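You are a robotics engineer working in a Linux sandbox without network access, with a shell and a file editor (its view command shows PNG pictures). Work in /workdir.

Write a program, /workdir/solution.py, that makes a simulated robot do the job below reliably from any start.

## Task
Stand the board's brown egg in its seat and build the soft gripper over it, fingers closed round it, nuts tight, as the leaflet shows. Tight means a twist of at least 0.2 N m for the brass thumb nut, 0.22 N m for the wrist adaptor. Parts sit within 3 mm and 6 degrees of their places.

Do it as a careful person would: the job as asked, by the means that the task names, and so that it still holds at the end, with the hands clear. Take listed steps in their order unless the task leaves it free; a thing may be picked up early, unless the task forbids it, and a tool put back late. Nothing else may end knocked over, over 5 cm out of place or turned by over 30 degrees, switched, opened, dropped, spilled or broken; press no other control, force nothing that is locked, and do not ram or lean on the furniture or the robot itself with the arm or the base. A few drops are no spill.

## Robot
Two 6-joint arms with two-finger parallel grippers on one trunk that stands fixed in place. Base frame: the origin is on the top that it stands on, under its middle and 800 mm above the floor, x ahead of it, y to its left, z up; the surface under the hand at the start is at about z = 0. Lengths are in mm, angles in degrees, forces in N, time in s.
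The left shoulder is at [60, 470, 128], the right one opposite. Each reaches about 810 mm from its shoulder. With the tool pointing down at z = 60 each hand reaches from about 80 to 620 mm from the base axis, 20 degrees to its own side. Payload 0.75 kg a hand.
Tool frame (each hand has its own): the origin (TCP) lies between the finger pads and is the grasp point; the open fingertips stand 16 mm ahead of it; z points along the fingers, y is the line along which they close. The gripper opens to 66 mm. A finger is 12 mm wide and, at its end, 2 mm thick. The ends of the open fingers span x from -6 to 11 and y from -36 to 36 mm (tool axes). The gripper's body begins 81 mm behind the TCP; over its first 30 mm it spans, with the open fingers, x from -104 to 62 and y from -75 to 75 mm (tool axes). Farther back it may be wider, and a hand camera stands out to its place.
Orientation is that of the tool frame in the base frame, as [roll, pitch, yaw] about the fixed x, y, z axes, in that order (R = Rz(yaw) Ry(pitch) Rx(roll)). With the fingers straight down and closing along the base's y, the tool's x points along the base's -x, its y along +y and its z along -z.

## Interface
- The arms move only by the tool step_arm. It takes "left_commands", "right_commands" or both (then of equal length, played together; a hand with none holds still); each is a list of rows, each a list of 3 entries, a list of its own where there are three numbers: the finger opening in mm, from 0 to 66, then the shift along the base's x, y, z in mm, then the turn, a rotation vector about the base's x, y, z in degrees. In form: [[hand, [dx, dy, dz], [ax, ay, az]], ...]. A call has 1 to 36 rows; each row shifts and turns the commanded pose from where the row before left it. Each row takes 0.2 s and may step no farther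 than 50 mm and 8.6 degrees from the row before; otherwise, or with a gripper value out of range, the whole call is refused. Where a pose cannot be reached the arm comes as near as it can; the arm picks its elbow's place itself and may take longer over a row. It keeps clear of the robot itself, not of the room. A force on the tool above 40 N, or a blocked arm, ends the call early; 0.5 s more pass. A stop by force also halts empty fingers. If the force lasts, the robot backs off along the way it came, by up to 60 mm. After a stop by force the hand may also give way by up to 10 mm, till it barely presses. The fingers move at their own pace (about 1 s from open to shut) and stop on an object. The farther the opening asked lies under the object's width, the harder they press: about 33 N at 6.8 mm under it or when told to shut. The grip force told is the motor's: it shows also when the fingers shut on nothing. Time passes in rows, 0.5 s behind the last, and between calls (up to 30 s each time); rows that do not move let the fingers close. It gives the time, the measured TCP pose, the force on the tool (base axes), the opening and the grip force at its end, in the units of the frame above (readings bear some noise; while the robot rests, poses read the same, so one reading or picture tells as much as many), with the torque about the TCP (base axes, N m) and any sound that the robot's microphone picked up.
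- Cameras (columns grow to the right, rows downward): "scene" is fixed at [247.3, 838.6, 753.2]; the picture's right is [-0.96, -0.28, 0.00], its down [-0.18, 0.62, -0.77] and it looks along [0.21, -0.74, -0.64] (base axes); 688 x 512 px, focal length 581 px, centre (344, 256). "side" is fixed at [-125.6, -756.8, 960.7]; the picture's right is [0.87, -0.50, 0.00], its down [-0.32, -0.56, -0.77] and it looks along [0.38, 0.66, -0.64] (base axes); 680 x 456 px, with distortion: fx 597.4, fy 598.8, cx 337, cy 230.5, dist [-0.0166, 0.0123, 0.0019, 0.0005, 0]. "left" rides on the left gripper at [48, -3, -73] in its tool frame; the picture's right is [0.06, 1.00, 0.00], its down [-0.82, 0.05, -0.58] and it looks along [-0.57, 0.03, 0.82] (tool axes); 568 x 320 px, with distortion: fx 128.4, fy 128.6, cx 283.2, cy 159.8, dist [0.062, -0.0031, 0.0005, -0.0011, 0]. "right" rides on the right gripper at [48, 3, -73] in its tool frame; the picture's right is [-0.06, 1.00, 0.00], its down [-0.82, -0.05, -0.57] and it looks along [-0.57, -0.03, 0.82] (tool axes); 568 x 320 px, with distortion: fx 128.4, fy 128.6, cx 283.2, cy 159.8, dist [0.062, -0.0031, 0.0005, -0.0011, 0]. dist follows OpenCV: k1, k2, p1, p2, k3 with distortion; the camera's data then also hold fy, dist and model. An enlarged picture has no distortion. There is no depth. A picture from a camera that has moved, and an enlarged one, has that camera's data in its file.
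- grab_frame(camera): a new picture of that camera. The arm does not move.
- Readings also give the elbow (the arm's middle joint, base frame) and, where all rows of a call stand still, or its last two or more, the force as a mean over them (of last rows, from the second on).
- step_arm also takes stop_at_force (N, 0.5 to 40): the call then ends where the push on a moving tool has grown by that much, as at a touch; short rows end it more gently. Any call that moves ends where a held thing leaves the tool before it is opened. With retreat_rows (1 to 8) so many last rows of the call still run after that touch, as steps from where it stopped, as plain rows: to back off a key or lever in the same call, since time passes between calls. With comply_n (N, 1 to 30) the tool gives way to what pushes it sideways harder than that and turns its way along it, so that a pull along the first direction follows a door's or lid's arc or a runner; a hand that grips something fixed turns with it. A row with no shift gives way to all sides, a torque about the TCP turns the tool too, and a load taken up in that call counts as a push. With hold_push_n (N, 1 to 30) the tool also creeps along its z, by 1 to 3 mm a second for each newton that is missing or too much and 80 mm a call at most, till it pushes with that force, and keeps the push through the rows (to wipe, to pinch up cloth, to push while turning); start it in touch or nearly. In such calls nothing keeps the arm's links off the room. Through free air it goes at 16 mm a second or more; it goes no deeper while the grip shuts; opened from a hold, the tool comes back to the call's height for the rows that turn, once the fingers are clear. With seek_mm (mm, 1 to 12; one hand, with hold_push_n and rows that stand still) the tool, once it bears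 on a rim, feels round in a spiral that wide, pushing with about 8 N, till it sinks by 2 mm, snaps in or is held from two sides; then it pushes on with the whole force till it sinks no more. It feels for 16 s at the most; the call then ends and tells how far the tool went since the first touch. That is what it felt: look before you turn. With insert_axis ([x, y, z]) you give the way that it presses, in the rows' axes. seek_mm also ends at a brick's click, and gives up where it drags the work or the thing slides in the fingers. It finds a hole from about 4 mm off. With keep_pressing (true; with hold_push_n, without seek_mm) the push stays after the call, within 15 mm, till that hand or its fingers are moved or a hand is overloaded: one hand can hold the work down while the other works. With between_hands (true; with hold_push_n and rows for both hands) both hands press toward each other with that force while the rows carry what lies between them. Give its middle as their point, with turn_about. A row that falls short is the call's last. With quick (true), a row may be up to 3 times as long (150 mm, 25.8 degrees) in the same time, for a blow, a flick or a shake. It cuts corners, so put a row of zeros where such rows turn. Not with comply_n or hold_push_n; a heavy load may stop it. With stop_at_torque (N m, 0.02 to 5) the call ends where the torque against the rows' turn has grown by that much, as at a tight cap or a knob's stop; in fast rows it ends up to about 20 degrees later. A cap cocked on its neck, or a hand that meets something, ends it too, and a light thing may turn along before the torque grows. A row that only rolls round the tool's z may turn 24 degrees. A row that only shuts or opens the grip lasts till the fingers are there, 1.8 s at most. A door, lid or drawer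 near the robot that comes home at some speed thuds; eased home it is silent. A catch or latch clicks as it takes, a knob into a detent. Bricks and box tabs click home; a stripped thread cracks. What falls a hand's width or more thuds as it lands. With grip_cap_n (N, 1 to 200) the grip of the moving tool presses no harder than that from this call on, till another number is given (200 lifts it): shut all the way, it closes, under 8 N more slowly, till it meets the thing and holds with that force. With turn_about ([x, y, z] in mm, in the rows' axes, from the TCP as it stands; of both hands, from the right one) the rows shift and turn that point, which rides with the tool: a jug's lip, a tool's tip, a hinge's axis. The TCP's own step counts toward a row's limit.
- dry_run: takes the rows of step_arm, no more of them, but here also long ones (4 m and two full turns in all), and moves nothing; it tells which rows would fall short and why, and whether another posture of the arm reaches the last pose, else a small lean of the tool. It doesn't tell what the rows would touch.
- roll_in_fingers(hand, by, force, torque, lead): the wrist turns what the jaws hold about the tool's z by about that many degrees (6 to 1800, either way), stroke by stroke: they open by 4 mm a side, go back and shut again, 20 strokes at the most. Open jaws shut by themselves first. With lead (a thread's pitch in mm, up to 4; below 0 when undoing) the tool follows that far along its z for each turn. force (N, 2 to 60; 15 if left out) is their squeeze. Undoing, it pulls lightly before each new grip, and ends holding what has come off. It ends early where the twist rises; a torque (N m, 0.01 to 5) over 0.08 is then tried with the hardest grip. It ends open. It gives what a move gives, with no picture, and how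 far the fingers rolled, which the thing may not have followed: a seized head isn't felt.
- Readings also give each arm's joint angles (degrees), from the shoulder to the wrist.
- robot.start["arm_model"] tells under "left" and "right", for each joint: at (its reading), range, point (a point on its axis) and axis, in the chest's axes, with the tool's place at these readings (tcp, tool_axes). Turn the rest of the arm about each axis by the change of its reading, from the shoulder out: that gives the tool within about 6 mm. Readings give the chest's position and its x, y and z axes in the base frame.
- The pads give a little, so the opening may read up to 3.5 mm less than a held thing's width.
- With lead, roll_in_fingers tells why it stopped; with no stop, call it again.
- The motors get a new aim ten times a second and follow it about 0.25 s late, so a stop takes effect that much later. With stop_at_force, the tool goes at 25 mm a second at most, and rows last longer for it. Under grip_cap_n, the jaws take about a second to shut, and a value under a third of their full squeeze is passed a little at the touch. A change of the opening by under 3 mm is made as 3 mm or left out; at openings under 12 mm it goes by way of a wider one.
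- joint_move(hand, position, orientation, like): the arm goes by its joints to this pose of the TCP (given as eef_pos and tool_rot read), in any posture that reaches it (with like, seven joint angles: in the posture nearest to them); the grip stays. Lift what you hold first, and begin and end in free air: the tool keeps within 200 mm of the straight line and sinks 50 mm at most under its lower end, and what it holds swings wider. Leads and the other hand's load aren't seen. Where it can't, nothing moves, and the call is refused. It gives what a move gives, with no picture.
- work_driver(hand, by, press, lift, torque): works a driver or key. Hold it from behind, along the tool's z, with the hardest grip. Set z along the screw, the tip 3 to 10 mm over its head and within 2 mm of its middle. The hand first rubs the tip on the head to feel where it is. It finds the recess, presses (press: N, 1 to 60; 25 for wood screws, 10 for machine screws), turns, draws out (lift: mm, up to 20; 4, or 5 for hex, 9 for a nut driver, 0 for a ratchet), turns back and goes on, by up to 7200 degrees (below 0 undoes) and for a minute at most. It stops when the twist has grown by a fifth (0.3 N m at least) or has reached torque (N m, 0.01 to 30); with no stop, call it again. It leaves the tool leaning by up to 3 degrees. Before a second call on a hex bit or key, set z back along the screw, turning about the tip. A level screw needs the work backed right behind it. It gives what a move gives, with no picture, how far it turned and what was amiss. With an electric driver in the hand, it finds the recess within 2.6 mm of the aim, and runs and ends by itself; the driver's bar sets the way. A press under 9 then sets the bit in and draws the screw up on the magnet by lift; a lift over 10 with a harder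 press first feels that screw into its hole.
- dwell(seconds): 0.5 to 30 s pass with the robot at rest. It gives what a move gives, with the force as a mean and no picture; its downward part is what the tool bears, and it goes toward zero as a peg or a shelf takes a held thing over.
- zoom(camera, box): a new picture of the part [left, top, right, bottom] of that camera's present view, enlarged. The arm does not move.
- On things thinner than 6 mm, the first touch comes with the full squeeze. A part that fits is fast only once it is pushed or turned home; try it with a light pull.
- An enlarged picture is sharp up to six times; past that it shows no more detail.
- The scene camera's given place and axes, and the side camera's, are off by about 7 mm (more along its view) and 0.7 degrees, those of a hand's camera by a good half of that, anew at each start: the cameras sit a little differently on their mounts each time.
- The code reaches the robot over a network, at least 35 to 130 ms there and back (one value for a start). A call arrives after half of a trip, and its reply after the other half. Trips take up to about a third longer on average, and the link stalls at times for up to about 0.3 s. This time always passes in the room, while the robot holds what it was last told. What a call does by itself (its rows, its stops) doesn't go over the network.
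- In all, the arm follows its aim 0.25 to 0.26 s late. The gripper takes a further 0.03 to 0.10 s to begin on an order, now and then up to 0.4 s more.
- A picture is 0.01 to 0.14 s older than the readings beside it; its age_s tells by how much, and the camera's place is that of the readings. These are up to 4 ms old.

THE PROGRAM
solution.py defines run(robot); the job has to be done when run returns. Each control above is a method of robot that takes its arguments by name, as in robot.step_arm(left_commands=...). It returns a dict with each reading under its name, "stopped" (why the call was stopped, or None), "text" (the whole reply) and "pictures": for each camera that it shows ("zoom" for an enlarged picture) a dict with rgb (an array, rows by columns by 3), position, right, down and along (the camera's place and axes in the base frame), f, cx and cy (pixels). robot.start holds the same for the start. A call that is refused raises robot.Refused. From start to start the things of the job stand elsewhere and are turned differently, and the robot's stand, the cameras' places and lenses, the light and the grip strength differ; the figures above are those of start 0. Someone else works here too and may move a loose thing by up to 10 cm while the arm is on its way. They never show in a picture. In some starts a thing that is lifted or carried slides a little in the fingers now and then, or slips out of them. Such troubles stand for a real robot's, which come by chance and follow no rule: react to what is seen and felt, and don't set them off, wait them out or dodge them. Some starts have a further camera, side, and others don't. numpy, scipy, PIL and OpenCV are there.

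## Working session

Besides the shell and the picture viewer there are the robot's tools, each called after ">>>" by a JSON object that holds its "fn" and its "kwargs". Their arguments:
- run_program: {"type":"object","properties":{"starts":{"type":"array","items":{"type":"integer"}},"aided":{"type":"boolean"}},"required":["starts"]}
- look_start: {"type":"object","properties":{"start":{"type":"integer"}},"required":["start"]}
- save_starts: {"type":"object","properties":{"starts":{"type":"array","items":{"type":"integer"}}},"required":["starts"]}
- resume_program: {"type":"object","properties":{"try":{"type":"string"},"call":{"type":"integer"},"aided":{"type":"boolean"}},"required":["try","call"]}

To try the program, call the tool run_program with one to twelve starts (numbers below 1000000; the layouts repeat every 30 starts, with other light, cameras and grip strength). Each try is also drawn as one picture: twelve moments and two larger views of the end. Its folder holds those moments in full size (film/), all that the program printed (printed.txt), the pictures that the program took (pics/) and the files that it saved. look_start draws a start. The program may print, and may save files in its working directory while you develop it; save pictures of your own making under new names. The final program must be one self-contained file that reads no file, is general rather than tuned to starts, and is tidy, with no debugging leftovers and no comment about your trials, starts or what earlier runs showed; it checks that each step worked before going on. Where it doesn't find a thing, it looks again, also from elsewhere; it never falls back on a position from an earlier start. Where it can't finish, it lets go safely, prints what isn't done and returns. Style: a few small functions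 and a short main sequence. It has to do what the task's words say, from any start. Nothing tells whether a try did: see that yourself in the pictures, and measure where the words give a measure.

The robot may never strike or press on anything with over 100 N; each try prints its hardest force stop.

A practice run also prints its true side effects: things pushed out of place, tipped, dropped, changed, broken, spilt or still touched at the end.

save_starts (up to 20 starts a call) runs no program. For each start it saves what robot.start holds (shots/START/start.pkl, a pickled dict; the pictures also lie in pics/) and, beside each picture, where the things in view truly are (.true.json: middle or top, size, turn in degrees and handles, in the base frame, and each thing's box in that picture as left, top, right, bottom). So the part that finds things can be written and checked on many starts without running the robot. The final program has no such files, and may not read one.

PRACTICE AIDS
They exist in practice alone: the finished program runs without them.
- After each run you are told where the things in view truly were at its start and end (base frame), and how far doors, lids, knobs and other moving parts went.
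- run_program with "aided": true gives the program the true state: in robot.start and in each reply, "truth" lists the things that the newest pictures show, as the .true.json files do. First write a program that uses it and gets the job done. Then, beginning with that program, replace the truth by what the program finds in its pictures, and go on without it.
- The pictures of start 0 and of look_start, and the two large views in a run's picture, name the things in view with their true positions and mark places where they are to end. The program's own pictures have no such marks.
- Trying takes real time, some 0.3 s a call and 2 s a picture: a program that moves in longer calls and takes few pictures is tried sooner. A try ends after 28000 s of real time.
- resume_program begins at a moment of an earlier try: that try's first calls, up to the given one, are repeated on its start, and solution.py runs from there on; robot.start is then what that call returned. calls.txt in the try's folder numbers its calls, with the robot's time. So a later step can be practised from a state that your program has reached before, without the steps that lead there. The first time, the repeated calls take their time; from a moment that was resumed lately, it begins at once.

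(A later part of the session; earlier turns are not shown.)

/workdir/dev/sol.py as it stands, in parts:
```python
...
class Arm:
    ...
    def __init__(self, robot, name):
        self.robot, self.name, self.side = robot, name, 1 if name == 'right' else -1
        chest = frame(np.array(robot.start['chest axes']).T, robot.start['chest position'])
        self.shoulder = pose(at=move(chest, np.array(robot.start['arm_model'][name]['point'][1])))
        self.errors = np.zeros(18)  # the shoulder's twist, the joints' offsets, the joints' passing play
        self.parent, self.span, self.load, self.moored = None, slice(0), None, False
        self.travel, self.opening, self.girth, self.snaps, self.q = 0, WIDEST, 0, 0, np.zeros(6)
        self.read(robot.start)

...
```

>>> {"fn": "run_program", "kwargs": {"starts": [184,195,204,180,193,183,182,188,190,199,205,209], "aided": true}}

```text
start 184: the program ran to its end; ended at 571 s after 536 calls; force stops 0; side effects: none; picture: runs/055_start184/film.png
truly, at the start (base frame, mm): egg seat middle [251.0, 183.0, 37.0], turned 78.0 degrees; test egg middle [330.0, 198.0, 51.0], turned -125.0 degrees; gripper palm middle [460.0, 186.0, 52.0], turned 0.0 degrees; bellows finger middle [457.0, -144.0, 109.0], turned 0.0 degrees; seal ring middle [514.0, -86.0, 22.0], turned 28.0 degrees; bellows finger middle [457.0, -200.0, 109.0], turned 0.0 degrees; seal ring middle [514.0, -25.0, 23.0], turned -94.0 degrees; bellows finger middle [456.0, -256.0, 109.0], turned 0.0 degrees; seal ring middle [377.0, -260.0, 28.0], turned 83.0 degrees; air manifold middle [274.0, -157.0, 29.0], turned -176.0 degrees; brass thumb nut middle [251.0, 70.0, 30.0], turned -39.0 degrees; brass thumb nut middle [437.0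, 309.0, 25.0], turned 21.0 degrees; brass thumb nut middle [345.0, 283.0, 30.0], turned 163.0 degrees; wrist adaptor middle [260.0, -237.0, 45.0], turned -97.0 degrees; inlet coupling middle [514.0, 70.0, 27.0], turned 26.0 degrees; trial stand middle [376.0, 0.0, 110.0], turned -90.0 degrees
truly, at the end (base frame, mm): egg seat middle [330.0, 0.0, 49.0], turned 13.0 degrees; test egg middle [330.0, -1.0, 83.0], turned 20.0 degrees; gripper palm middle [446.0, 176.0, 52.0], turned -5.0 degrees; bellows finger middle [413.0, -152.0, 109.0], turned -5.0 degrees; seal ring middle [511.0, -87.0, 19.0], turned 22.0 degrees; bellows finger middle [408.0, -208.0, 109.0], turned -5.0 degrees; seal ring middle [507.0, -27.0, 19.0], turned -101.0 degrees; bellows finger middle [403.0, -264.0, 109.0], turned -5.0 degrees; seal ring middle [324.0, -261.0, 28.0], turned 78.0 degrees; air manifold middle [231.0, -149.0, 29.0], turned 179.0 degrees; brass thumb nut middle [228.0, 79.0, 30.0], turned -44.0 degrees; brass thumb nut middle [436.0, 309.0, 25.0], turned 21.0 degrees; brass thumb nut middle [340.0, 283.0, 30.0], turned 158.0 degrees; wrist adaptor middle [209.0, -227.0, 45.0], turned -102.0 degrees; inlet coupling middle [521.0, 53.0, 21.0], turned -43.0 degrees; small brown mushroom middle [325.0, 474.0, 21.0], turned -50.0 degrees

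start 195: the program ran to its end; ended at 588 s after 556 calls; force stops 0; side effects: none; picture: runs/055_start195/film.png
truly, at the start (base frame, mm): egg seat middle [351.0, 318.0, 37.0], turned -107.0 degrees; test egg middle [280.0, 308.0, 53.0], turned -90.0 degrees; gripper palm middle [506.0, 285.0, 52.0], turned -83.0 degrees; bellows finger middle [457.0, -94.0, 109.0], turned 0.0 degrees; seal ring middle [414.0, -213.0, 28.0], turned 114.0 degrees; bellows finger middle [457.0, -150.0, 109.0], turned 0.0 degrees; seal ring middle [225.0, 110.0, 5.0], turned -50.0 degrees; bellows finger middle [457.0, -206.0, 109.0], turned 0.0 degrees; seal ring middle [514.0, -79.0, 21.0], turned -16.0 degrees; air manifold middle [240.0, -190.0, 27.0], turned 80.0 degrees; brass thumb nut middle [207.0, 226.0, 8.0], turned 111.0 degrees; brass thumb nut middle [325.0, 197.0, 30.0], turned 63.0 degrees; brass thumb nut middle [515.0, -24.0, 25.0], turned -58.0 degrees; wrist adaptor middle [248.0, 31.0, 45.0], turned -85.0 degrees; inlet coupling middle [522.0, 181.0, 21.0], turned 26.0 degrees; trial stand middle [376.0, 50.0, 110.0], turned -90.0 degrees
truly, at the end (base frame, mm): egg seat middle [361.0, 48.0, 49.0], turned 25.0 degrees; test egg middle [360.0, 49.0, 83.0], turned 67.0 degrees; gripper palm middle [507.0, 284.0, 52.0], turned -83.0 degrees; bellows finger middle [457.0, -95.0, 109.0], turned 0.0 degrees; seal ring middle [415.0, -214.0, 28.0], turned 114.0 degrees; bellows finger middle [457.0, -151.0, 109.0], turned 0.0 degrees; seal ring middle [225.0, 110.0, 5.0], turned -50.0 degrees; bellows finger middle [457.0, -207.0, 109.0], turned 0.0 degrees; seal ring middle [513.0, -80.0, 19.0], turned -18.0 degrees; air manifold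 middle [239.0, -191.0, 26.0], turned 80.0 degrees; brass thumb nut middle [207.0, 226.0, 8.0], turned 111.0 degrees; brass thumb nut middle [326.0, 196.0, 30.0], turned 63.0 degrees; brass thumb nut middle [515.0, -24.0, 25.0], turned -58.0 degrees; wrist adaptor middle [249.0, 30.0, 45.0], turned -85.0 degrees; inlet coupling middle [522.0, 181.0, 21.0], turned 26.0 degrees; left soft finger tip middle [305.0, -704.0, 108.0], turned to -0.0 degrees (shut 0.0, open 40.0)
truly, parts that move: left soft finger tip turns from 0 (shut) to 40 (open) degrees: -0 at the start, -0 to -0 on the way, -0 at the end

start 204: the program ran to its end; ended at 528 s after 480 calls; force stops 0; side effects: none; picture: runs/055_start204/film.png
truly, at the start (base frame, mm): egg seat middle [280.0, 175.0, 37.0], turned -90.0 degrees; test egg middle [280.0, 308.0, 53.0], turned -90.0 degrees; gripper palm middle [470.0, 228.0, 52.0], turned 94.0 degrees; bellows finger middle [457.0, -94.0, 109.0], turned 0.0 degrees; seal ring middle [496.0, -191.0, 28.0], turned -147.0 degrees; bellows finger middle [457.0, -150.0, 109.0], turned 0.0 degrees; seal ring middle [412.0, -174.0, 28.0], turned -117.0 degrees; bellows finger middle [457.0, -206.0, 109.0], turned 0.0 degrees; seal ring middle [365.0, -240.0, 28.0], turned -53.0 degrees; air manifold middle [280.0, -115.0, 29.0], turned -90.0 degrees; brass thumb nut middle [190.0, 70.0, 8.0], turned -33.0 degrees; brass thumb nut middle [363.0, 299.0, 30.0], turned -107.0 degrees; brass thumb nut middle [411.0, -114.0, 30.0], turned -178.0 degrees; wrist adaptor middle [260.0, -236.0, 45.0], turned 62.0 degrees; inlet coupling middle [192.0, 17.0, 7.0], turned 87.0 degrees; trial stand middle [376.0, 50.0, 110.0],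 turned -90.0 degrees
truly, at the end (base frame, mm): egg seat middle [331.0, 53.0, 49.0], turned 98.0 degrees; test egg middle [331.0, 53.0, 83.0], turned 51.0 degrees; gripper palm middle [456.0, 221.0, 52.0], turned 89.0 degrees; bellows finger middle [415.0, -99.0, 109.0], turned -5.0 degrees; seal ring middle [446.0, -199.0, 28.0], turned -152.0 degrees; bellows finger middle [410.0, -155.0, 109.0], turned -5.0 degrees; seal ring middle [363.0, -175.0, 28.0], turned -121.0 degrees; bellows finger middle [405.0, -210.0, 109.0], turned -5.0 degrees; seal ring middle [311.0, -236.0, 28.0], turned -58.0 degrees; air manifold middle [237.0, -105.0, 29.0], turned -95.0 degrees; brass thumb nut middle [190.0, 70.0, 8.0], turned -33.0 degrees; brass thumb nut middle [355.0, 301.0, 30.0], turned -111.0 degrees; brass thumb nut middle [367.0, -115.0, 30.0], turned 177.0 degrees; wrist adaptor middle [207.0, -224.0, 45.0], turned 57.0 degrees; inlet coupling middle [192.0, 17.0, 7.0], turned 87.0 degrees; left soft finger tip middle [305.0, -704.0, 108.0], turned to -0.0 degrees (shut 0.0, open 40.0)
truly, parts that move: left soft finger tip turns from 0 (shut) to 40 (open) degrees: -0 at the start, -0 to -0 on the way, -0 at the end; air pump switch slides from 0 (shut) to 16 (open) mm: 0 at the start, 0 to 0 on the way, 0 at the end

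start 180: the program ran to its end; ended at 553 s after 535 calls; force stops 0; side effects: none; picture: runs/055_start180/film.png
truly, at the start (base frame, mm): egg seat middle [219.0, 205.0, 18.0], turned 95.0 degrees; test egg middle [342.0, 362.0, 51.0], turned 94.0 degrees; gripper palm middle [490.0, 352.0, 52.0], turned -42.0 degrees; bellows finger middle [457.0, -44.0, 109.0], turned 0.0 degrees; seal ring middle [518.0, -156.0, 21.0], turned 102.0 degrees; bellows finger middle [457.0, -100.0, 109.0], turned 0.0 degrees; seal ring middle [413.0, -22.0, 28.0], turned 82.0 degrees; bellows finger middle [457.0, -156.0, 109.0], turned 0.0 degrees; seal ring middle [282.0, 184.0, 28.0], turned -9.0 degrees; air manifold middle [280.0, -65.0, 29.0], turned -90.0 degrees; brass thumb nut middle [347.0, 276.0, 30.0], turned -73.0 degrees; brass thumb nut middle [295.0, 284.0, 30.0], turned -174.0 degrees; brass thumb nut middle [263.0, 66.0, 30.0], turned -74.0 degrees; wrist adaptor middle [302.0, -194.0, 45.0], turned -32.0 degrees; inlet coupling middle [195.0, 256.0, 7.0], turned 111.0 degrees; trial stand middle [376.0, 100.0, 110.0], turned -90.0 degrees
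truly, at the end (base frame, mm): egg seat middle [332.0, 93.0, 49.0], turned -177.0 degrees; test egg middle [332.0, 93.0, 83.0], turned -151.0 degrees; gripper palm middle [483.0, 333.0, 52.0], turned -48.0 degrees; bellows finger middle [414.0, -58.0, 109.0], turned -5.0 degrees; seal ring middle [517.0, -157.0, 21.0], turned 101.0 degrees; bellows finger middle [409.0, -114.0, 109.0], turned -5.0 degrees; seal ring middle [373.0, -33.0, 28.0], turned 76.0 degrees; bellows finger middle [404.0, -170.0, 109.0], turned -5.0 degrees; seal ring middle [261.0, 184.0, 28.0], turned -14.0 degrees; air manifold middle [237.0, -64.0, 29.0], turned -95.0 degrees; brass thumb nut middle [334.0, 270.0, 30.0], turned -79.0 degrees; brass thumb nut middle [283.0, 283.0, 30.0], turned -179.0 degrees; brass thumb nut middle [232.0, 69.0, 30.0], turned -80.0 degrees; wrist adaptor middle [247.0, -194.0, 45.0], turned -38.0 degrees; inlet coupling middle [195.0, 256.0, 7.0], turned 111.0 degrees; left soft finger tip middle [305.0, -654.0, 108.0], turned to -0.0 degrees (shut 0.0, open 40.0)
truly, parts that move: left soft finger lower link turns from 0 (shut) to 40 (open) degrees: -0.1 at the start, -0.1 to -0.1 on the way, -0.1 at the end; left soft finger tip turns from 0 (shut) to 40 (open) degrees: -0 at the start, -0 to -0 on the way, -0 at the end; left soft finger upper link turns from 0 (shut) to 40 (open) degrees: -0.1 at the start, -0.1 to -0.1 on the way, -0.1 at the end

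start 193: the program ran to its end; ended at 508 s after 515 calls; force stops 0; side effects: none; picture: runs/055_start193/film.png
truly, at the start (base frame, mm): egg seat middle [254.0, 108.0, 37.0], turned -78.0 degrees; test egg middle [204.0, 427.0, 20.0], turned -49.0 degrees; gripper palm middle [496.0, 506.0, 52.0], turned -103.0 degrees; bellows finger middle [457.0, 106.0, 109.0], turned 0.0 degrees; seal ring middle [192.0, 325.0, 5.0], turned 79.0 degrees; bellows finger middle [457.0, 50.0, 109.0], turned 0.0 degrees; seal ring middle [305.0, 117.0, 28.0], turned -177.0 degrees; bellows finger middle [457.0, -6.0, 109.0], turned 0.0 degrees; seal ring middle [490.0, -64.0, 11.0], turned 114.0 degrees; air manifold middle [397.0, -7.0, 29.0], turned 94.0 degrees; brass thumb nut middle [306.0, 448.0, 30.0], turned 107.0 degrees; brass thumb nut middle [339.0, 384.0, 30.0], turned 124.0 degrees; brass thumb nut middle [273.0, 247.0, 30.0], turned 83.0 degrees; wrist adaptor middle [215.0, -29.0, 21.0], turned 86.0 degrees; inlet coupling middle [366.0, 561.0, 21.0], turned 75.0 degrees; trial stand middle [376.0, 250.0, 110.0], turned -90.0 degrees
truly, at the end (base frame, mm): egg seat middle [361.0, 250.0, 49.0], turned 117.0 degrees; test egg middle [361.0, 250.0, 83.0], turned -68.0 degrees; gripper palm middle [496.0, 506.0, 52.0], turned -103.0 degrees; bellows finger middle [457.0, 106.0, 109.0], turned 0.0 degrees; seal ring middle [192.0, 325.0, 5.0], turned 79.0 degrees; bellows finger middle [457.0, 50.0, 109.0], turned 0.0 degrees; seal ring middle [305.0, 117.0, 28.0], turned -177.0 degrees; bellows finger middle [457.0, -6.0, 109.0], turned 0.0 degrees; seal ring middle [488.0, -64.0, 11.0], turned 140.0 degrees; air manifold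 middle [397.0, -7.0, 29.0], turned 94.0 degrees; brass thumb nut middle [306.0, 448.0, 30.0], turned 107.0 degrees; brass thumb nut middle [339.0, 384.0, 30.0], turned 124.0 degrees; brass thumb nut middle [273.0, 247.0, 30.0], turned 83.0 degrees; wrist adaptor middle [215.0, -29.0, 21.0], turned 86.0 degrees; inlet coupling middle [366.0, 561.0, 21.0], turned 75.0 degrees; left soft finger tip middle [305.0, -504.0, 108.0], turned to -0.0 degrees (shut 0.0, open 40.0)
truly, parts that move: left soft finger tip turns from 0 (shut) to 40 (open) degrees: -0 at the start, -0 to -0 on the way, -0 at the end

start 183: the program ran to its end; ended at 597 s after 571 calls; force stops 0; side effects: none; picture: runs/055_start183/film.png
truly, at the start (base frame, mm): egg seat middle [218.0, 192.0, 37.0], turned 23.0 degrees; test egg middle [507.0, 23.0, 34.0], turned -105.0 degrees; gripper palm middle [455.0, 263.0, 52.0], turned -69.0 degrees; bellows finger middle [407.0, -144.0, 109.0], turned 0.0 degrees; seal ring middle [383.0, -317.0, 12.0], turned -2.0 degrees; bellows finger middle [407.0, -200.0, 109.0], turned 0.0 degrees; seal ring middle [421.0, -77.0, 28.0], turned -175.0 degrees; bellows finger middle [406.0, -256.0, 109.0], turned 0.0 degrees; seal ring middle [451.0, -166.0, 28.0], turned -118.0 degrees; air manifold middle [226.0, -167.0, 29.0], turned 174.0 degrees; brass thumb nut middle [443.0, 137.0, 30.0], turned -21.0 degrees; brass thumb nut middle [310.0, 210.0, 30.0], turned 41.0 degrees; brass thumb nut middle [289.0, 261.0, 30.0], turned -99.0 degrees; wrist adaptor middle [336.0, -118.0, 45.0], turned -74.0 degrees; inlet coupling middle [198.0, 18.0, 30.0], turned -141.0 degrees; trial stand middle [326.0, 0.0, 110.0], turned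 -90.0 degrees
truly, at the end (base frame, mm): egg seat middle [278.0, -2.0, 49.0], turned -45.0 degrees; test egg middle [279.0, -2.0, 83.0], turned -167.0 degrees; gripper palm middle [448.0, 246.0, 52.0], turned -74.0 degrees; bellows finger middle [361.0, -155.0, 109.0], turned -5.0 degrees; seal ring middle [383.0, -318.0, 12.0], turned -5.0 degrees; bellows finger middle [356.0, -210.0, 109.0], turned -5.0 degrees; seal ring middle [382.0, -89.0, 28.0], turned 180.0 degrees; bellows finger middle [350.0, -266.0, 109.0], turned -5.0 degrees; seal ring middle [403.0, -181.0, 28.0], turned -123.0 degrees; air manifold middle [179.0, -160.0, 29.0], turned 168.0 degrees; brass thumb nut middle [424.0, 122.0, 30.0], turned -26.0 degrees; brass thumb nut middle [298.0, 207.0, 30.0], turned 36.0 degrees; brass thumb nut middle [282.0, 260.0, 30.0], turned -105.0 degrees; wrist adaptor middle [293.0, -122.0, 45.0], turned -80.0 degrees; inlet coupling middle [169.0, 26.0, 30.0], turned -146.0 degrees; white mushroom middle [342.0, 505.0, 18.0], turned -132.0 degrees
truly, parts that move: left soft finger tip turns from 0 (shut) to 40 (open) degrees: -0 at the start, -0 to -0 on the way, -0 at the end; air pump switch slides from 0 (shut) to 16 (open) mm: 0 at the start, 0 to 0 on the way, 0 at the end

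start 182: the program ran to its end; ended at 517 s after 511 calls; force stops 0; side effects: none; picture: runs/055_start182/film.png
truly, at the start (base frame, mm): egg seat middle [343.0, 213.0, 37.0], turned 69.0 degrees; test egg middle [280.0, 208.0, 53.0], turned -90.0 degrees; gripper palm middle [483.0, 190.0, 52.0], turned 140.0 degrees; bellows finger middle [457.0, -194.0, 109.0], turned 0.0 degrees; seal ring middle [514.0, -186.0, 23.0], turned -37.0 degrees; bellows finger middle [456.0, -250.0, 109.0], turned 0.0 degrees; seal ring middle [397.0, -331.0, 28.0], turned -132.0 degrees; bellows finger middle [456.0, -306.0, 109.0], turned 0.0 degrees; seal ring middle [349.0, -184.0, 28.0], turned 4.0 degrees; air manifold middle [259.0, -206.0, 29.0], turned -90.0 degrees; brass thumb nut middle [275.0, -21.0, 30.0], turned 77.0 degrees; brass thumb nut middle [343.0, 150.0, 30.0], turned -90.0 degrees; brass thumb nut middle [267.0, 72.0, 30.0], turned 37.0 degrees; wrist adaptor middle [315.0, -340.0, 45.0], turned 14.0 degrees; inlet coupling middle [349.0, 56.0, 30.0], turned 166.0 degrees; trial stand middle [376.0, -50.0, 110.0], turned -90.0 degrees
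truly, at the end (base frame, mm): egg seat middle [328.0, -48.0, 49.0], turned 92.0 degrees; test egg middle [328.0, -48.0, 83.0], turned -145.0 degrees; gripper palm middle [472.0, 180.0, 52.0], turned 135.0 degrees; bellows finger middle [411.0, -200.0, 109.0], turned -5.0 degrees; seal ring middle [504.0, -187.0, 19.0], turned -25.0 degrees; bellows finger middle [406.0, -256.0, 109.0], turned -5.0 degrees; seal ring middle [339.0, -331.0, 28.0], turned -137.0 degrees; bellows finger middle [401.0, -312.0, 109.0], turned -5.0 degrees; seal ring middle [305.0, -180.0, 28.0], turned -1.0 degrees; air manifold middle [213.0, -194.0, 29.0], turned -95.0 degrees; brass thumb nut middle [246.0, -11.0, 30.0], turned 71.0 degrees; brass thumb nut middle [330.0, 153.0, 30.0], turned -95.0 degrees; brass thumb nut middle [247.0, 82.0, 30.0], turned 32.0 degrees; wrist adaptor middle [257.0, -333.0, 45.0], turned 9.0 degrees; inlet coupling middle [327.0, 58.0, 30.0], turned 161.0 degrees; small brown mushroom middle [328.0, 548.0, 20.0], turned 109.0 degrees

start 188: the program ran to its end; ended at 587 s after 577 calls; force stops 0; side effects: none; picture: runs/055_start188/film.png
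truly, at the start (base frame, mm): egg seat middle [439.0, 91.0, 37.0], turned -111.0 degrees; test egg middle [282.0, 318.0, 51.0], turned -35.0 degrees; gripper palm middle [398.0, 250.0, 52.0], turned -90.0 degrees; bellows finger middle [407.0, -94.0, 109.0], turned 0.0 degrees; seal ring middle [464.0, -138.0, 19.0], turned 145.0 degrees; bellows finger middle [407.0, -150.0, 109.0], turned 0.0 degrees; seal ring middle [423.0, 20.0, 28.0], turned -77.0 degrees; bellows finger middle [407.0, -206.0, 109.0], turned 0.0 degrees; seal ring middle [366.0, -151.0, 28.0], turned 17.0 degrees; air manifold middle [230.0, -115.0, 29.0], turned -90.0 degrees; brass thumb nut middle [391.0, 365.0, 27.0], turned 4.0 degrees; brass thumb nut middle [200.0, -24.0, 30.0], turned 14.0 degrees; brass thumb nut middle [451.0, -40.0, 30.0], turned 6.0 degrees; wrist adaptor middle [314.0, -139.0, 45.0], turned 178.0 degrees; inlet coupling middle [129.0, 162.0, 7.0], turned -60.0 degrees; trial stand middle [326.0, 50.0, 110.0], turned -90.0 degrees
truly, at the end (base frame, mm): egg seat middle [312.0, 48.0, 49.0], turned -123.0 degrees; test egg middle [312.0, 47.0, 83.0], turned -118.0 degrees; gripper palm middle [399.0, 248.0, 52.0], turned -90.0 degrees; bellows finger middle [408.0, -96.0, 109.0], turned 0.0 degrees; seal ring middle [464.0, -138.0, 19.0], turned 145.0 degrees; bellows finger middle [408.0, -152.0, 109.0], turned 0.0 degrees; seal ring middle [424.0, 18.0, 28.0], turned -76.0 degrees; bellows finger middle [408.0, -208.0, 109.0], turned 0.0 degrees; seal ring middle [367.0, -153.0, 28.0], turned 17.0 degrees; air manifold middle [231.0, -117.0, 29.0], turned -90.0 degrees; brass thumb nut middle [391.0, 364.0, 27.0], turned 4.0 degrees; brass thumb nut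 middle [201.0, -26.0, 30.0], turned 14.0 degrees; brass thumb nut middle [452.0, -42.0, 30.0], turned 6.0 degrees; wrist adaptor middle [315.0, -141.0, 45.0], turned 178.0 degrees; inlet coupling middle [129.0, 162.0, 7.0], turned -60.0 degrees; left soft finger tip middle [255.0, -704.0, 108.0], turned to -0.0 degrees (shut 0.0, open 40.0)
truly, parts that move: air pump switch slides from 0 (shut) to 16 (open) mm: 0 at the start, 0 to 0 on the way, 0 at the end; left soft finger tip turns from 0 (shut) to 40 (open) degrees: -0 at the start, -0 to -0 on the way, -0 at the end; left soft finger upper link turns from 0 (shut) to 40 (open) degrees: -0.1 at the start, -0.1 to -0.1 on the way, -0.1 at the end

start 190: the program ran to its end; ended at 523 s after 505 calls; force stops 0; side effects: none; picture: runs/055_start190/film.png
truly, at the start (base frame, mm): egg seat middle [196.0, 209.0, 37.0], turned -90.0 degrees; test egg middle [75.0, 328.0, 20.0], turned 62.0 degrees; gripper palm middle [376.0, 346.0, 52.0], turned 91.0 degrees; bellows finger middle [407.0, -44.0, 109.0], turned 0.0 degrees; seal ring middle [384.0, 219.0, 28.0], turned -69.0 degrees; bellows finger middle [407.0, -100.0, 109.0], turned 0.0 degrees; seal ring middle [357.0, -59.0, 28.0], turned 85.0 degrees; bellows finger middle [407.0, -156.0, 109.0], turned 0.0 degrees; seal ring middle [211.0, 107.0, 28.0], turned 18.0 degrees; air manifold middle [254.0, -96.0, 29.0], turned 89.0 degrees; brass thumb nut middle [259.0, 388.0, 30.0], turned 88.0 degrees; brass thumb nut middle [448.0, 155.0, 30.0], turned -89.0 degrees; brass thumb nut middle [248.0, 233.0, 30.0], turned 151.0 degrees; wrist adaptor middle [231.0, -196.0, 45.0], turned -49.0 degrees; inlet coupling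 middle [245.0, 275.0, 30.0], turned -151.0 degrees; trial stand middle [326.0, 100.0, 110.0], turned -90.0 degrees
truly, at the end (base frame, mm): egg seat middle [283.0, 97.0, 49.0], turned -155.0 degrees; test egg middle [283.0, 97.0, 83.0], turned -73.0 degrees; gripper palm middle [369.0, 337.0, 52.0], turned 86.0 degrees; bellows finger middle [366.0, -55.0, 109.0], turned -5.0 degrees; seal ring middle [366.0, 209.0, 28.0], turned -74.0 degrees; bellows finger middle [361.0, -111.0, 109.0], turned -5.0 degrees; seal ring middle [316.0, -66.0, 28.0], turned 80.0 degrees; bellows finger middle [357.0, -167.0, 109.0], turned -5.0 degrees; seal ring middle [184.0, 112.0, 28.0], turned 13.0 degrees; air manifold middle [210.0, -94.0, 29.0], turned 84.0 degrees; brass thumb nut middle [256.0, 388.0, 30.0], turned 83.0 degrees; brass thumb nut middle [424.0, 140.0, 30.0], turned -94.0 degrees; brass thumb nut middle [232.0, 235.0, 30.0], turned 146.0 degrees; wrist adaptor middle [178.0, -191.0, 45.0], turned -54.0 degrees; inlet coupling middle [232.0, 277.0, 30.0], turned -156.0 degrees; left soft finger tip middle [255.0, -654.0, 108.0], turned to -0.0 degrees (shut 0.0, open 40.0)
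truly, parts that move: left soft finger tip turns from 0 (shut) to 40 (open) degrees: -0 at the start, -0 to -0 on the way, -0 at the end; left soft finger upper link turns from 0 (shut) to 40 (open) degrees: -0.1 at the start, -0.1 to -0.1 on the way, -0.1 at the end

start 199: the program ran to its end; ended at 521 s after 513 calls; force stops 0; side effects: none; picture: runs/055_start199/film.png
truly, at the start (base frame, mm): egg seat middle [489.0, 38.0, 37.0], turned 1.0 degrees; test egg middle [280.0, 208.0, 53.0], turned -90.0 degrees; gripper palm middle [469.0, 190.0, 52.0], turned 34.0 degrees; bellows finger middle [457.0, -194.0, 109.0], turned 0.0 degrees; seal ring middle [257.0, -161.0, 28.0], turned -40.0 degrees; bellows finger middle [457.0, -250.0, 109.0], turned 0.0 degrees; seal ring middle [255.0, -37.0, 28.0], turned -141.0 degrees; bellows finger middle [457.0, -306.0, 109.0], turned 0.0 degrees; seal ring middle [502.0, -93.0, 28.0], turned -103.0 degrees; air manifold middle [271.0, -261.0, 29.0], turned -154.0 degrees; brass thumb nut middle [252.0, 49.0, 30.0], turned -58.0 degrees; brass thumb nut middle [340.0, 174.0, 30.0], turned 71.0 degrees; brass thumb nut middle [252.0, -90.0, 30.0], turned -40.0 degrees; wrist adaptor middle [484.0, -390.0, 26.0], turned 0.0 degrees; inlet coupling middle [343.0, 216.0, 31.0], turned -130.0 degrees; trial stand middle [376.0, -50.0, 110.0], turned -90.0 degrees
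truly, at the end (base frame, mm): egg seat middle [328.0, -46.0, 48.0], turned -94.0 degrees; test egg middle [329.0, -47.0, 82.0], turned 85.0 degrees; gripper palm middle [459.0, 183.0, 51.0], turned 29.0 degrees; bellows finger middle [411.0, -198.0, 108.0], turned -5.0 degrees; seal ring middle [215.0, -147.0, 27.0], turned -45.0 degrees; bellows finger middle [405.0, -254.0, 108.0], turned -5.0 degrees; seal ring middle [225.0, -23.0, 27.0], turned -147.0 degrees; bellows finger middle [400.0, -310.0, 108.0], turned -5.0 degrees; seal ring middle [465.0, -102.0, 27.0], turned -109.0 degrees; air manifold middle [220.0, -248.0, 28.0], turned -159.0 degrees; brass thumb nut middle [230.0, 63.0, 29.0], turned -64.0 degrees; brass thumb nut middle [329.0, 179.0, 29.0], turned 66.0 degrees; brass thumb nut middle [217.0, -75.0, 29.0], turned -46.0 degrees; wrist adaptor middle [484.0, -390.0, 26.0], turned 0.0 degrees; inlet coupling middle [334.0, 222.0, 29.0], turned 140.0 degrees; small brown mushroom middle [328.0, 548.0, 20.0], turned 109.0 degrees

start 205: the program ran to its end; ended at 533 s after 521 calls; force stops 0; side effects: none; picture: runs/055_start205/film.png
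truly, at the start (base frame, mm): egg seat middle [219.0, 116.0, 18.0], turned 88.0 degrees; test egg middle [565.0, -35.0, 33.0], turned 44.0 degrees; gripper palm middle [448.0, 150.0, 52.0], turned -90.0 degrees; bellows finger middle [457.0, -194.0, 109.0], turned 0.0 degrees; seal ring middle [255.0, 31.0, 28.0], turned 67.0 degrees; bellows finger middle [456.0, -250.0, 109.0], turned 0.0 degrees; seal ring middle [411.0, -214.0, 28.0], turned 95.0 degrees; bellows finger middle [456.0, -306.0, 109.0], turned 0.0 degrees; seal ring middle [234.0, -324.0, 7.0], turned 91.0 degrees; air manifold middle [280.0, -215.0, 29.0], turned -90.0 degrees; brass thumb nut middle [372.0, 259.0, 23.0], turned -149.0 degrees; brass thumb nut middle [214.0, 204.0, 8.0], turned 115.0 degrees; brass thumb nut middle [330.0, 163.0, 30.0], turned 47.0 degrees; wrist adaptor middle [290.0, -394.0, 26.0], turned -5.0 degrees; inlet coupling middle [270.0, -50.0, 30.0], turned -126.0 degrees; trial stand middle [376.0, -50.0, 110.0], turned -90.0 degrees
truly, at the end (base frame, mm): egg seat middle [329.0, -42.0, 49.0], turned -104.0 degrees; test egg middle [329.0, -42.0, 83.0], turned 146.0 degrees; gripper palm middle [435.0, 150.0, 52.0], turned -95.0 degrees; bellows finger middle [412.0, -193.0, 109.0], turned -5.0 degrees; seal ring middle [232.0, 49.0, 28.0], turned 62.0 degrees; bellows finger middle [407.0, -249.0, 109.0], turned -5.0 degrees; seal ring middle [365.0, -209.0, 28.0], turned 90.0 degrees; bellows finger middle [402.0, -305.0, 109.0], turned -5.0 degrees; seal ring middle [222.0, -325.0, 5.0], turned 114.0 degrees; air manifold middle [234.0, -198.0, 29.0], turned -95.0 degrees; brass thumb nut middle [369.0, 266.0, 23.0], turned -163.0 degrees; brass thumb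 nut middle [214.0, 204.0, 8.0], turned 115.0 degrees; brass thumb nut middle [318.0, 174.0, 30.0], turned 42.0 degrees; wrist adaptor middle [290.0, -394.0, 26.0], turned -5.0 degrees; inlet coupling middle [239.0, -33.0, 30.0], turned -131.0 degrees; small brown mushroom middle [328.0, 548.0, 20.0], turned 109.0 degrees

start 209: the program ran to its end; ended at 514 s after 471 calls; force stops 0; side effects: none; picture: runs/055_start209/film.png
truly, at the start (base frame, mm): egg seat middle [235.0, 219.0, 37.0], turned -7.0 degrees; test egg middle [418.0, 167.0, 51.0], turned -4.0 degrees; gripper palm middle [433.0, 332.0, 52.0], turned -127.0 degrees; bellows finger middle [407.0, -94.0, 109.0], turned 0.0 degrees; seal ring middle [199.0, -41.0, 28.0], turned 72.0 degrees; bellows finger middle [407.0, -150.0, 109.0], turned 0.0 degrees; seal ring middle [274.0, -181.0, 28.0], turned -171.0 degrees; bellows finger middle [407.0, -206.0, 109.0], turned 0.0 degrees; seal ring middle [339.0, -229.0, 28.0], turned -10.0 degrees; air manifold middle [178.0, -119.0, 22.0], turned -81.0 degrees; brass thumb nut middle [179.0, 286.0, 13.0], turned 89.0 degrees; brass thumb nut middle [433.0, 53.0, 30.0], turned -86.0 degrees; brass thumb nut middle [348.0, 181.0, 30.0], turned 10.0 degrees; wrist adaptor middle [470.0, -239.0, 42.0], turned -91.0 degrees; inlet coupling middle [218.0, 108.0, 30.0], turned 119.0 degrees; trial stand middle [326.0, 50.0, 110.0], turned -90.0 degrees
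truly, at the end (base frame, mm): egg seat middle [310.0, 49.0, 49.0], turned -70.0 degrees; test egg middle [310.0, 49.0, 83.0], turned 141.0 degrees; gripper palm middle [433.0, 332.0, 52.0], turned -127.0 degrees; bellows finger middle [407.0, -95.0, 109.0], turned 0.0 degrees; seal ring middle [200.0, -42.0, 28.0], turned 72.0 degrees; bellows finger middle [407.0, -151.0, 109.0], turned 0.0 degrees; seal ring middle [275.0, -182.0, 28.0], turned -171.0 degrees; bellows finger middle [407.0, -207.0, 109.0], turned 0.0 degrees; seal ring middle [340.0, -230.0, 28.0], turned -10.0 degrees; air manifold middle [178.0, -119.0, 22.0], turned -81.0 degrees; brass thumb nut middle [179.0, 286.0, 13.0], turned 89.0 degrees; brass thumb nut middle [434.0, 52.0, 30.0], turned -86.0 degrees; brass thumb nut middle [349.0, 180.0, 30.0], turned 10.0 degrees; wrist adaptor middle [471.0, -240.0, 42.0], turned -91.0 degrees; inlet coupling middle [218.0, 107.0, 30.0], turned 119.0 degrees; left soft finger tip middle [255.0, -704.0, 108.0], turned to -0.0 degrees (shut 0.0, open 40.0)
truly, parts that move: air pump switch slides from 0 (shut) to 16 (open) mm: 0 at the start, 0 to 0 on the way, 0 at the end; left soft finger tip turns from 0 (shut) to 40 (open) degrees: -0 at the start, -0 to -0 on the way, -0 at the end; left soft finger upper link turns from 0 (shut) to 40 (open) degrees: -0.1 at the start, -0.1 to -0.1 on the way, -0.1 at the end
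```

```bash
cd /workdir; for d in runs/055_*; do echo "== $(basename $d)"; grep -E "^(PRINT|MEASURE|TILTED|RIGHTED|stand_up|draw_board|ENDED|CRASH)|shoulder" $d/log.txt | sed -E 's/MEASURE (True|False) sure (True|False) est/M\1\/\2/; s/ doubt.*took/ took/; s/ cpu.*//; s/    shoulder/ sh/; s/ x \[.*//; s/calls [0-9-]* //' | tr '\n' ';' | cut -c1-1200; echo; done
```

```text
== 055_start180
MFalse/True 2.7 dir 175 true 2 took 12; sh left h 37 z [-0.49, -0.85, -0.17];TILTED;MTrue/True 15.9 dir 122 true 16 took 15; sh left h 37 z [-0.49, -0.85, -0.17];stand_up egg t 308;MFalse/True 1.1 dir -80 true 1 took 9;RIGHTED 1; sh left h 40 z [0.98, 0.0, -0.17];TILTED;MTrue/True 15.7 dir 155 true 16 took 16; sh left h 41 z [0.97, 0.0, -0.26];stand_up egg t 406;MFalse/True 1.0 dir 136 true 1 took 3;RIGHTED 1; sh left h 40 z [-0.49, -0.85, -0.17];TILTED;MTrue/True 14.0 dir 107 true 15 took 16; sh left h 38 z [-0.48, -0.84, -0.26];stand_up egg t 501;MFalse/True 0.9 dir -102 true 1 took 8;RIGHTED 1;draw_board t 544;

== 055_start182
MFalse/True 0.2 dir -16 true 1 took 0; sh right h 37 z [1.0, 0.0, 0.0];TILTED;MTrue/True 11.4 dir -23 true 13 took 11; sh right h 40 z [1.0, 0.0, 0.0];stand_up egg t 292;MFalse/True 1.7 dir 95 true 2 took 3;RIGHTED 2; sh left h 40 z [-0.49, -0.85, -0.17];TILTED;MTrue/True 13.9 dir 31 true 15 took 11; sh left h 41 z [-0.48, -0.84, -0.26];stand_up egg t 381;MFalse/True 0.1 dir 153 true 1 took 3;RIGHTED 1; sh left h 41 z [-0.48, -0.84, -0.26];TILTED;MTrue/True 12.8 dir 87 true 13 took 13; sh left h 41 z [-0.48, -0.84, -0.26];stand_up egg t 459;MFalse/True 2.3 dir -128 true 2 took 12;RIGHTED 2;draw_board t 510;

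== 055_start183
MFalse/True 2.9 dir -57 true 2 took 10; sh left h 37 z [-0.5, -0.87, 0.0];TILTED;MTrue/True 15.1 dir -99 true 16 took 12; sh left h 37 z [-0.5, -0.87, 0.0];stand_up egg t 396;MFalse/True 0.9 dir -122 true 0 took 3;RIGHTED 0; sh left h 40 z [-0.5, -0.87, 0.0];TILTED;MTrue/True 11.9 dir -120 true 12 took 11; sh left h 40 z [-0.5, -0.86, -0.09];stand_up egg t 474;MFalse/True 0.7 dir 83 true 1 took 2;RIGHTED 1; sh left h 37 z [-0.5, -0.87, 0.0];TILTED;MTrue/True 12.1 dir 141 true 12 took 12; sh left h 40 z [-0.5, -0.87, 0.0];stand_up egg t 555;MFalse/True 0.4 dir 1 true 1 took 3;RIGHTED 1;draw_board t 589;

== 055_start184
MFalse/True 1.4 dir -69 true 2 took 4; sh right h 37 z [1.0, 0.0, 0.0];TILTED;MTrue/True 14.0 dir -84 true 14 took 13; sh right h 37 z [1.0, 0.0, 0.0];stand_up egg t 320;MFalse/True 3.7 dir -71 true 3 took 11;RIGHTED 3; sh right h 40 z [1.0, 0.0, -0.09];TILTED;MTrue/True 11.8 dir 127 true 13 took 12; sh right h 40 z [0.98, 0.0, -0.17];stand_up egg t 422;MFalse/True 1.8 dir -53 true 2 took 4;RIGHTED 2; sh left h 37 z [0.98, 0.0, -0.17];TILTED;MTrue/True 14.9 dir -131 true 15 took 10; sh left h 37 z [0.98, 0.0, -0.17];stand_up egg t 510;MFalse/True 2.8 dir -77 true 2 took 17;RIGHTED 2;draw_board t 563;

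== 055_start188
MFalse/True 1.0 dir 108 true 2 took 3; sh left h 37 z [-0.5, -0.86, -0.09];TILTED;MTrue/True 13.8 dir -58 true 14 took 17; sh left h 37 z [-0.5, -0.86, -0.09];stand_up egg t 313;MTrue/True 5.1 dir -86 true 5 took 14; sh left h 40 z [-0.5, -0.86, -0.09];stand_up egg t 357;MTrue/True 7.6 dir -120 true 8 took 13; sh left h 40 z [-0.49, -0.85, -0.17];stand_up egg t 413;MTrue/True 5.5 dir -96 true 5 took 13; sh left h 40 z [-0.5, -0.86, -0.09];stand_up egg t 460;MTrue/True 5.1 dir -128 true 5 took 13; sh left h 40 z [-0.49, -0.85, -0.17];stand_up egg t 506;PRINT 487 Once more: the egg still leans.;MTrue/True 6.8 dir -94 true 6 took 12; sh left h 37 z [-0.49, -0.85, -0.17];stand_up egg SETBACK the left hand met something;PRINT 538 Once more: the left hand met something.;MTrue/False 105.0 dir -179 true 8 took 15; sh left h 41 z [0.87, -0.0, -0.5];stand_up egg SETBACK the egg is not where it was;PRINT 560 Once more: the egg is not where it was.;PRINT 574 Once more: no camera gets near enough.;ENDED the egg is not upright;

== 055_start190
MFalse/True 1.0 dir -172 true 1 took 10; sh left h 40 z [-0.49, -0.85, -0.17];TILTED;MTrue/True 15.2 dir 141 true 16 took 12; sh left h 38 z [0.97, 0.0, -0.26];stand_up egg t 269;MFalse/True 2.4 dir -101 true 2 took 12;RIGHTED 2; sh left h 37 z [-0.5, -0.87, 0.0];TILTED;MTrue/True 11.0 dir -67 true 12 took 12; sh left h 37 z [-0.5, -0.87, 0.0];stand_up egg t 370;MFalse/True 1.1 dir -109 true 0 took 9;RIGHTED 0; sh left h 37 z [-0.5, -0.87, 0.0];TILTED;MTrue/True 15.0 dir -84 true 15 took 17; sh left h 37 z [-0.5, -0.87, 0.0];stand_up egg t 470;MFalse/True 1.9 dir -173 true 2 took 12;RIGHTED 2;draw_board t 517;

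== 055_start193
MFalse/True 1.0 dir 152 true 1 took 7; sh left h 41 z [-0.48, -0.84, -0.26];TILTED;MTrue/True 16.3 dir 105 true 17 took 15; sh left h 38 z [-0.48, -0.84, -0.26];stand_up egg t 312;MFalse/True 0.5 dir 106 true 1 took 7;RIGHTED 1; sh left h 37 z [-0.5, -0.86, -0.09];TILTED;MTrue/True 17.9 dir -1 true 19 took 16; sh left h 37 z [-0.49, -0.85, -0.17];stand_up egg t 401;MFalse/True 1.3 dir 97 true 2 took 7;RIGHTED 2; sh left h 41 z [0.91, -0.0, -0.42];TILTED;MTrue/True 15.8 dir 164 true 17 took 15; sh left h 41 z [0.87, -0.0, -0.5];stand_up egg t 497;MFalse/True 1.6 dir -115 true 2 took 3;RIGHTED 2;draw_board SETBACK no fingertip gets there;PRINT 494 Once more: no fingertip gets there.;draw_board SETBACK no fingertip gets there;PRINT 500 Once more: no fingertip gets there.;draw_board SETBACK no fingertip gets there;PRINT 506 Once more: no fingertip gets there.;draw_board SETBACK no fingertip gets there;PRINT 512 Once more: no fingertip gets there.;ENDED no drag;

== 055_start195
MFalse/True 1.5 dir -126 true 1 took 8; sh left h 37 z [-0.5, -0.87, 0.0];TILTED;MTrue/True 13.5 dir -44 true 15 took 12; sh left h 37 z [-0.5, -0.86, -0.09];stand_up egg t 314;MTrue/True 4.6 dir -135 true 4 took 16; sh left h 40 z [-0.5, -0.86, -0.09];stand_up egg t 358;MFalse/True 4.1 dir -89 true 4 took 16;RIGHTED 4; sh left h 37 z [-0.5, -0.87, 0.0];TILTED;MTrue/True 12.6 dir -54 true 14 took 12; sh left h 37 z [-0.5, -0.86, -0.09];stand_up egg t 451;MFalse/True 4.0 dir -107 true 4 took 16;RIGHTED 4; sh left h 37 z [-0.5, -0.87, 0.0];TILTED;MTrue/True 13.8 dir -163 true 14 took 11; sh left h 41 z [0.91, -0.0, -0.42];stand_up egg SETBACK the left hand met something;PRINT 497 Once more: the left hand met something.;MTrue/False 115.2 dir -1 true 8 took 12; sh left h 41 z [-0.43, -0.75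, -0.5];stand_up egg SETBACK the egg is not where it was;PRINT 519 Once more: the egg is not where it was.;MTrue/False 115.2 dir -1 true 8 took 17; sh left h 38 z [-0.43, -0.75, -0.5];stand_up egg SETBACK the egg is not where it was;PRINT 542 Once more: the egg is not where it was.;PRINT 553 Once more: no camera gets near enough.;ENDED the egg is not upright;

== 055_start199
MFalse/True 0.6 dir -176 true 1 took 8; sh right h 41 z [0.97, 0.0, -0.26];TILTED;MTrue/True 11.8 dir 152 true 12 took 11; sh right h 41 z [0.97, 0.0, -0.26];stand_up egg t 317;MFalse/True 4.1 dir 14 true 5 took 10;RIGHTED 5; sh right h 40 z [0.98, 0.0, -0.17];TILTED;MTrue/True 13.4 dir 128 true 13 took 11; sh right h 40 z [0.98, 0.0, -0.17];stand_up egg t 396;MFalse/True 3.0 dir -63 true 3 took 10;RIGHTED 3; sh right h 40 z [1.0, 0.0, 0.0];TILTED;MTrue/True 12.2 dir -71 true 13 took 11; sh right h 40 z [1.0, 0.0, 0.0];stand_up egg t 474;MFalse/True 3.5 dir -55 true 3 took 11;RIGHTED 3;draw_board t 516;

== 055_start204
MFalse/True 1.9 dir -70 true 1 took 4; sh left h 41 z [-0.48, -0.84, -0.26];TILTED;MTrue/True 13.3 dir 100 true 14 took 12; sh left h 38 z [-0.47, -0.81, -0.34];stand_up egg t 304;MFalse/True 1.7 dir 56 true 2 took 11;RIGHTED 2; sh left h 41 z [0.97, 0.0, -0.26];TILTED;MTrue/True 14.0 dir -158 true 14 took 12; sh left h 41 z [0.97, 0.0, -0.26];stand_up egg t 392;MFalse/True 2.7 dir -87 true 2 took 11;RIGHTED 2; sh left h 37 z [0.98, 0.0, -0.17];TILTED;MTrue/True 15.5 dir 145 true 16 took 12; sh left h 40 z [0.98, 0.0, -0.17];stand_up egg t 472;MFalse/True 2.4 dir -73 true 2 took 11;RIGHTED 2;draw_board t 519;

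== 055_start205
MFalse/True 0.7 dir -119 true 0 took 3; sh left h 37 z [-0.5, -0.86, -0.09];TILTED;MTrue/True 10.7 dir 45 true 11 took 10; sh left h 41 z [-0.48, -0.84, -0.26];stand_up egg t 358;MFalse/True 3.1 dir -108 true 3 took 16;RIGHTED 3; sh right h 40 z [1.0, 0.0, -0.09];TILTED;MTrue/True 11.1 dir -1 true 12 took 10; sh right h 40 z [0.98, -0.0, -0.17];stand_up egg SETBACK the right hand met something;PRINT 396 Once more: the right hand met something.;MTrue/True 6.7 dir -4 true 7 took 10; sh right h 40 z [1.0, 0.0, -0.09];stand_up egg t 490;MFalse/True 2.2 dir -121 true 2 took 8;RIGHTED 2;draw_board t 529;

== 055_start209
MFalse/True 1.5 dir 95 true 2 took 0; sh left h 40 z [-0.49, -0.85, -0.17];TILTED;MTrue/True 13.3 dir 15 true 14 took 18; sh left h 40 z [-0.49, -0.85, -0.17];stand_up egg t 313;MFalse/True 0.7 dir -38 true 2 took 0;RIGHTED 2; sh left h 37 z [-0.5, -0.86, -0.09];TILTED;MTrue/True 12.3 dir 115 true 13 took 17; sh left h 40 z [-0.5, -0.86, -0.09];stand_up egg t 394;MFalse/True 0.8 dir -140 true 0 took 0;RIGHTED 0; sh left h 41 z [0.91, 0.0, -0.42];TILTED;MTrue/True 14.4 dir 164 true 15 took 8; sh left h 41 z [0.87, -0.0, -0.5];stand_up egg SETBACK the left hand met something;PRINT 421 Once more: the left hand met something.;MTrue/False 123.9 dir -1 true 1 took 13; sh left h 41 z [-0.45, -0.78, -0.42];stand_up egg SETBACK the egg is not where it was;PRINT 443 Once more: the egg is not where it was.;MTrue/False 123.9 dir -1 true 1 took 12;stand_up egg SETBACK no hand gets at the egg;PRINT 460 Once more: no hand gets at the egg.;    at persist > <lambda> > right_egg > stand_up > shoulder_grip > shoulder_grip;PRINT 468 Once more: no camera gets near enough.;ENDED the egg is not upright;
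```

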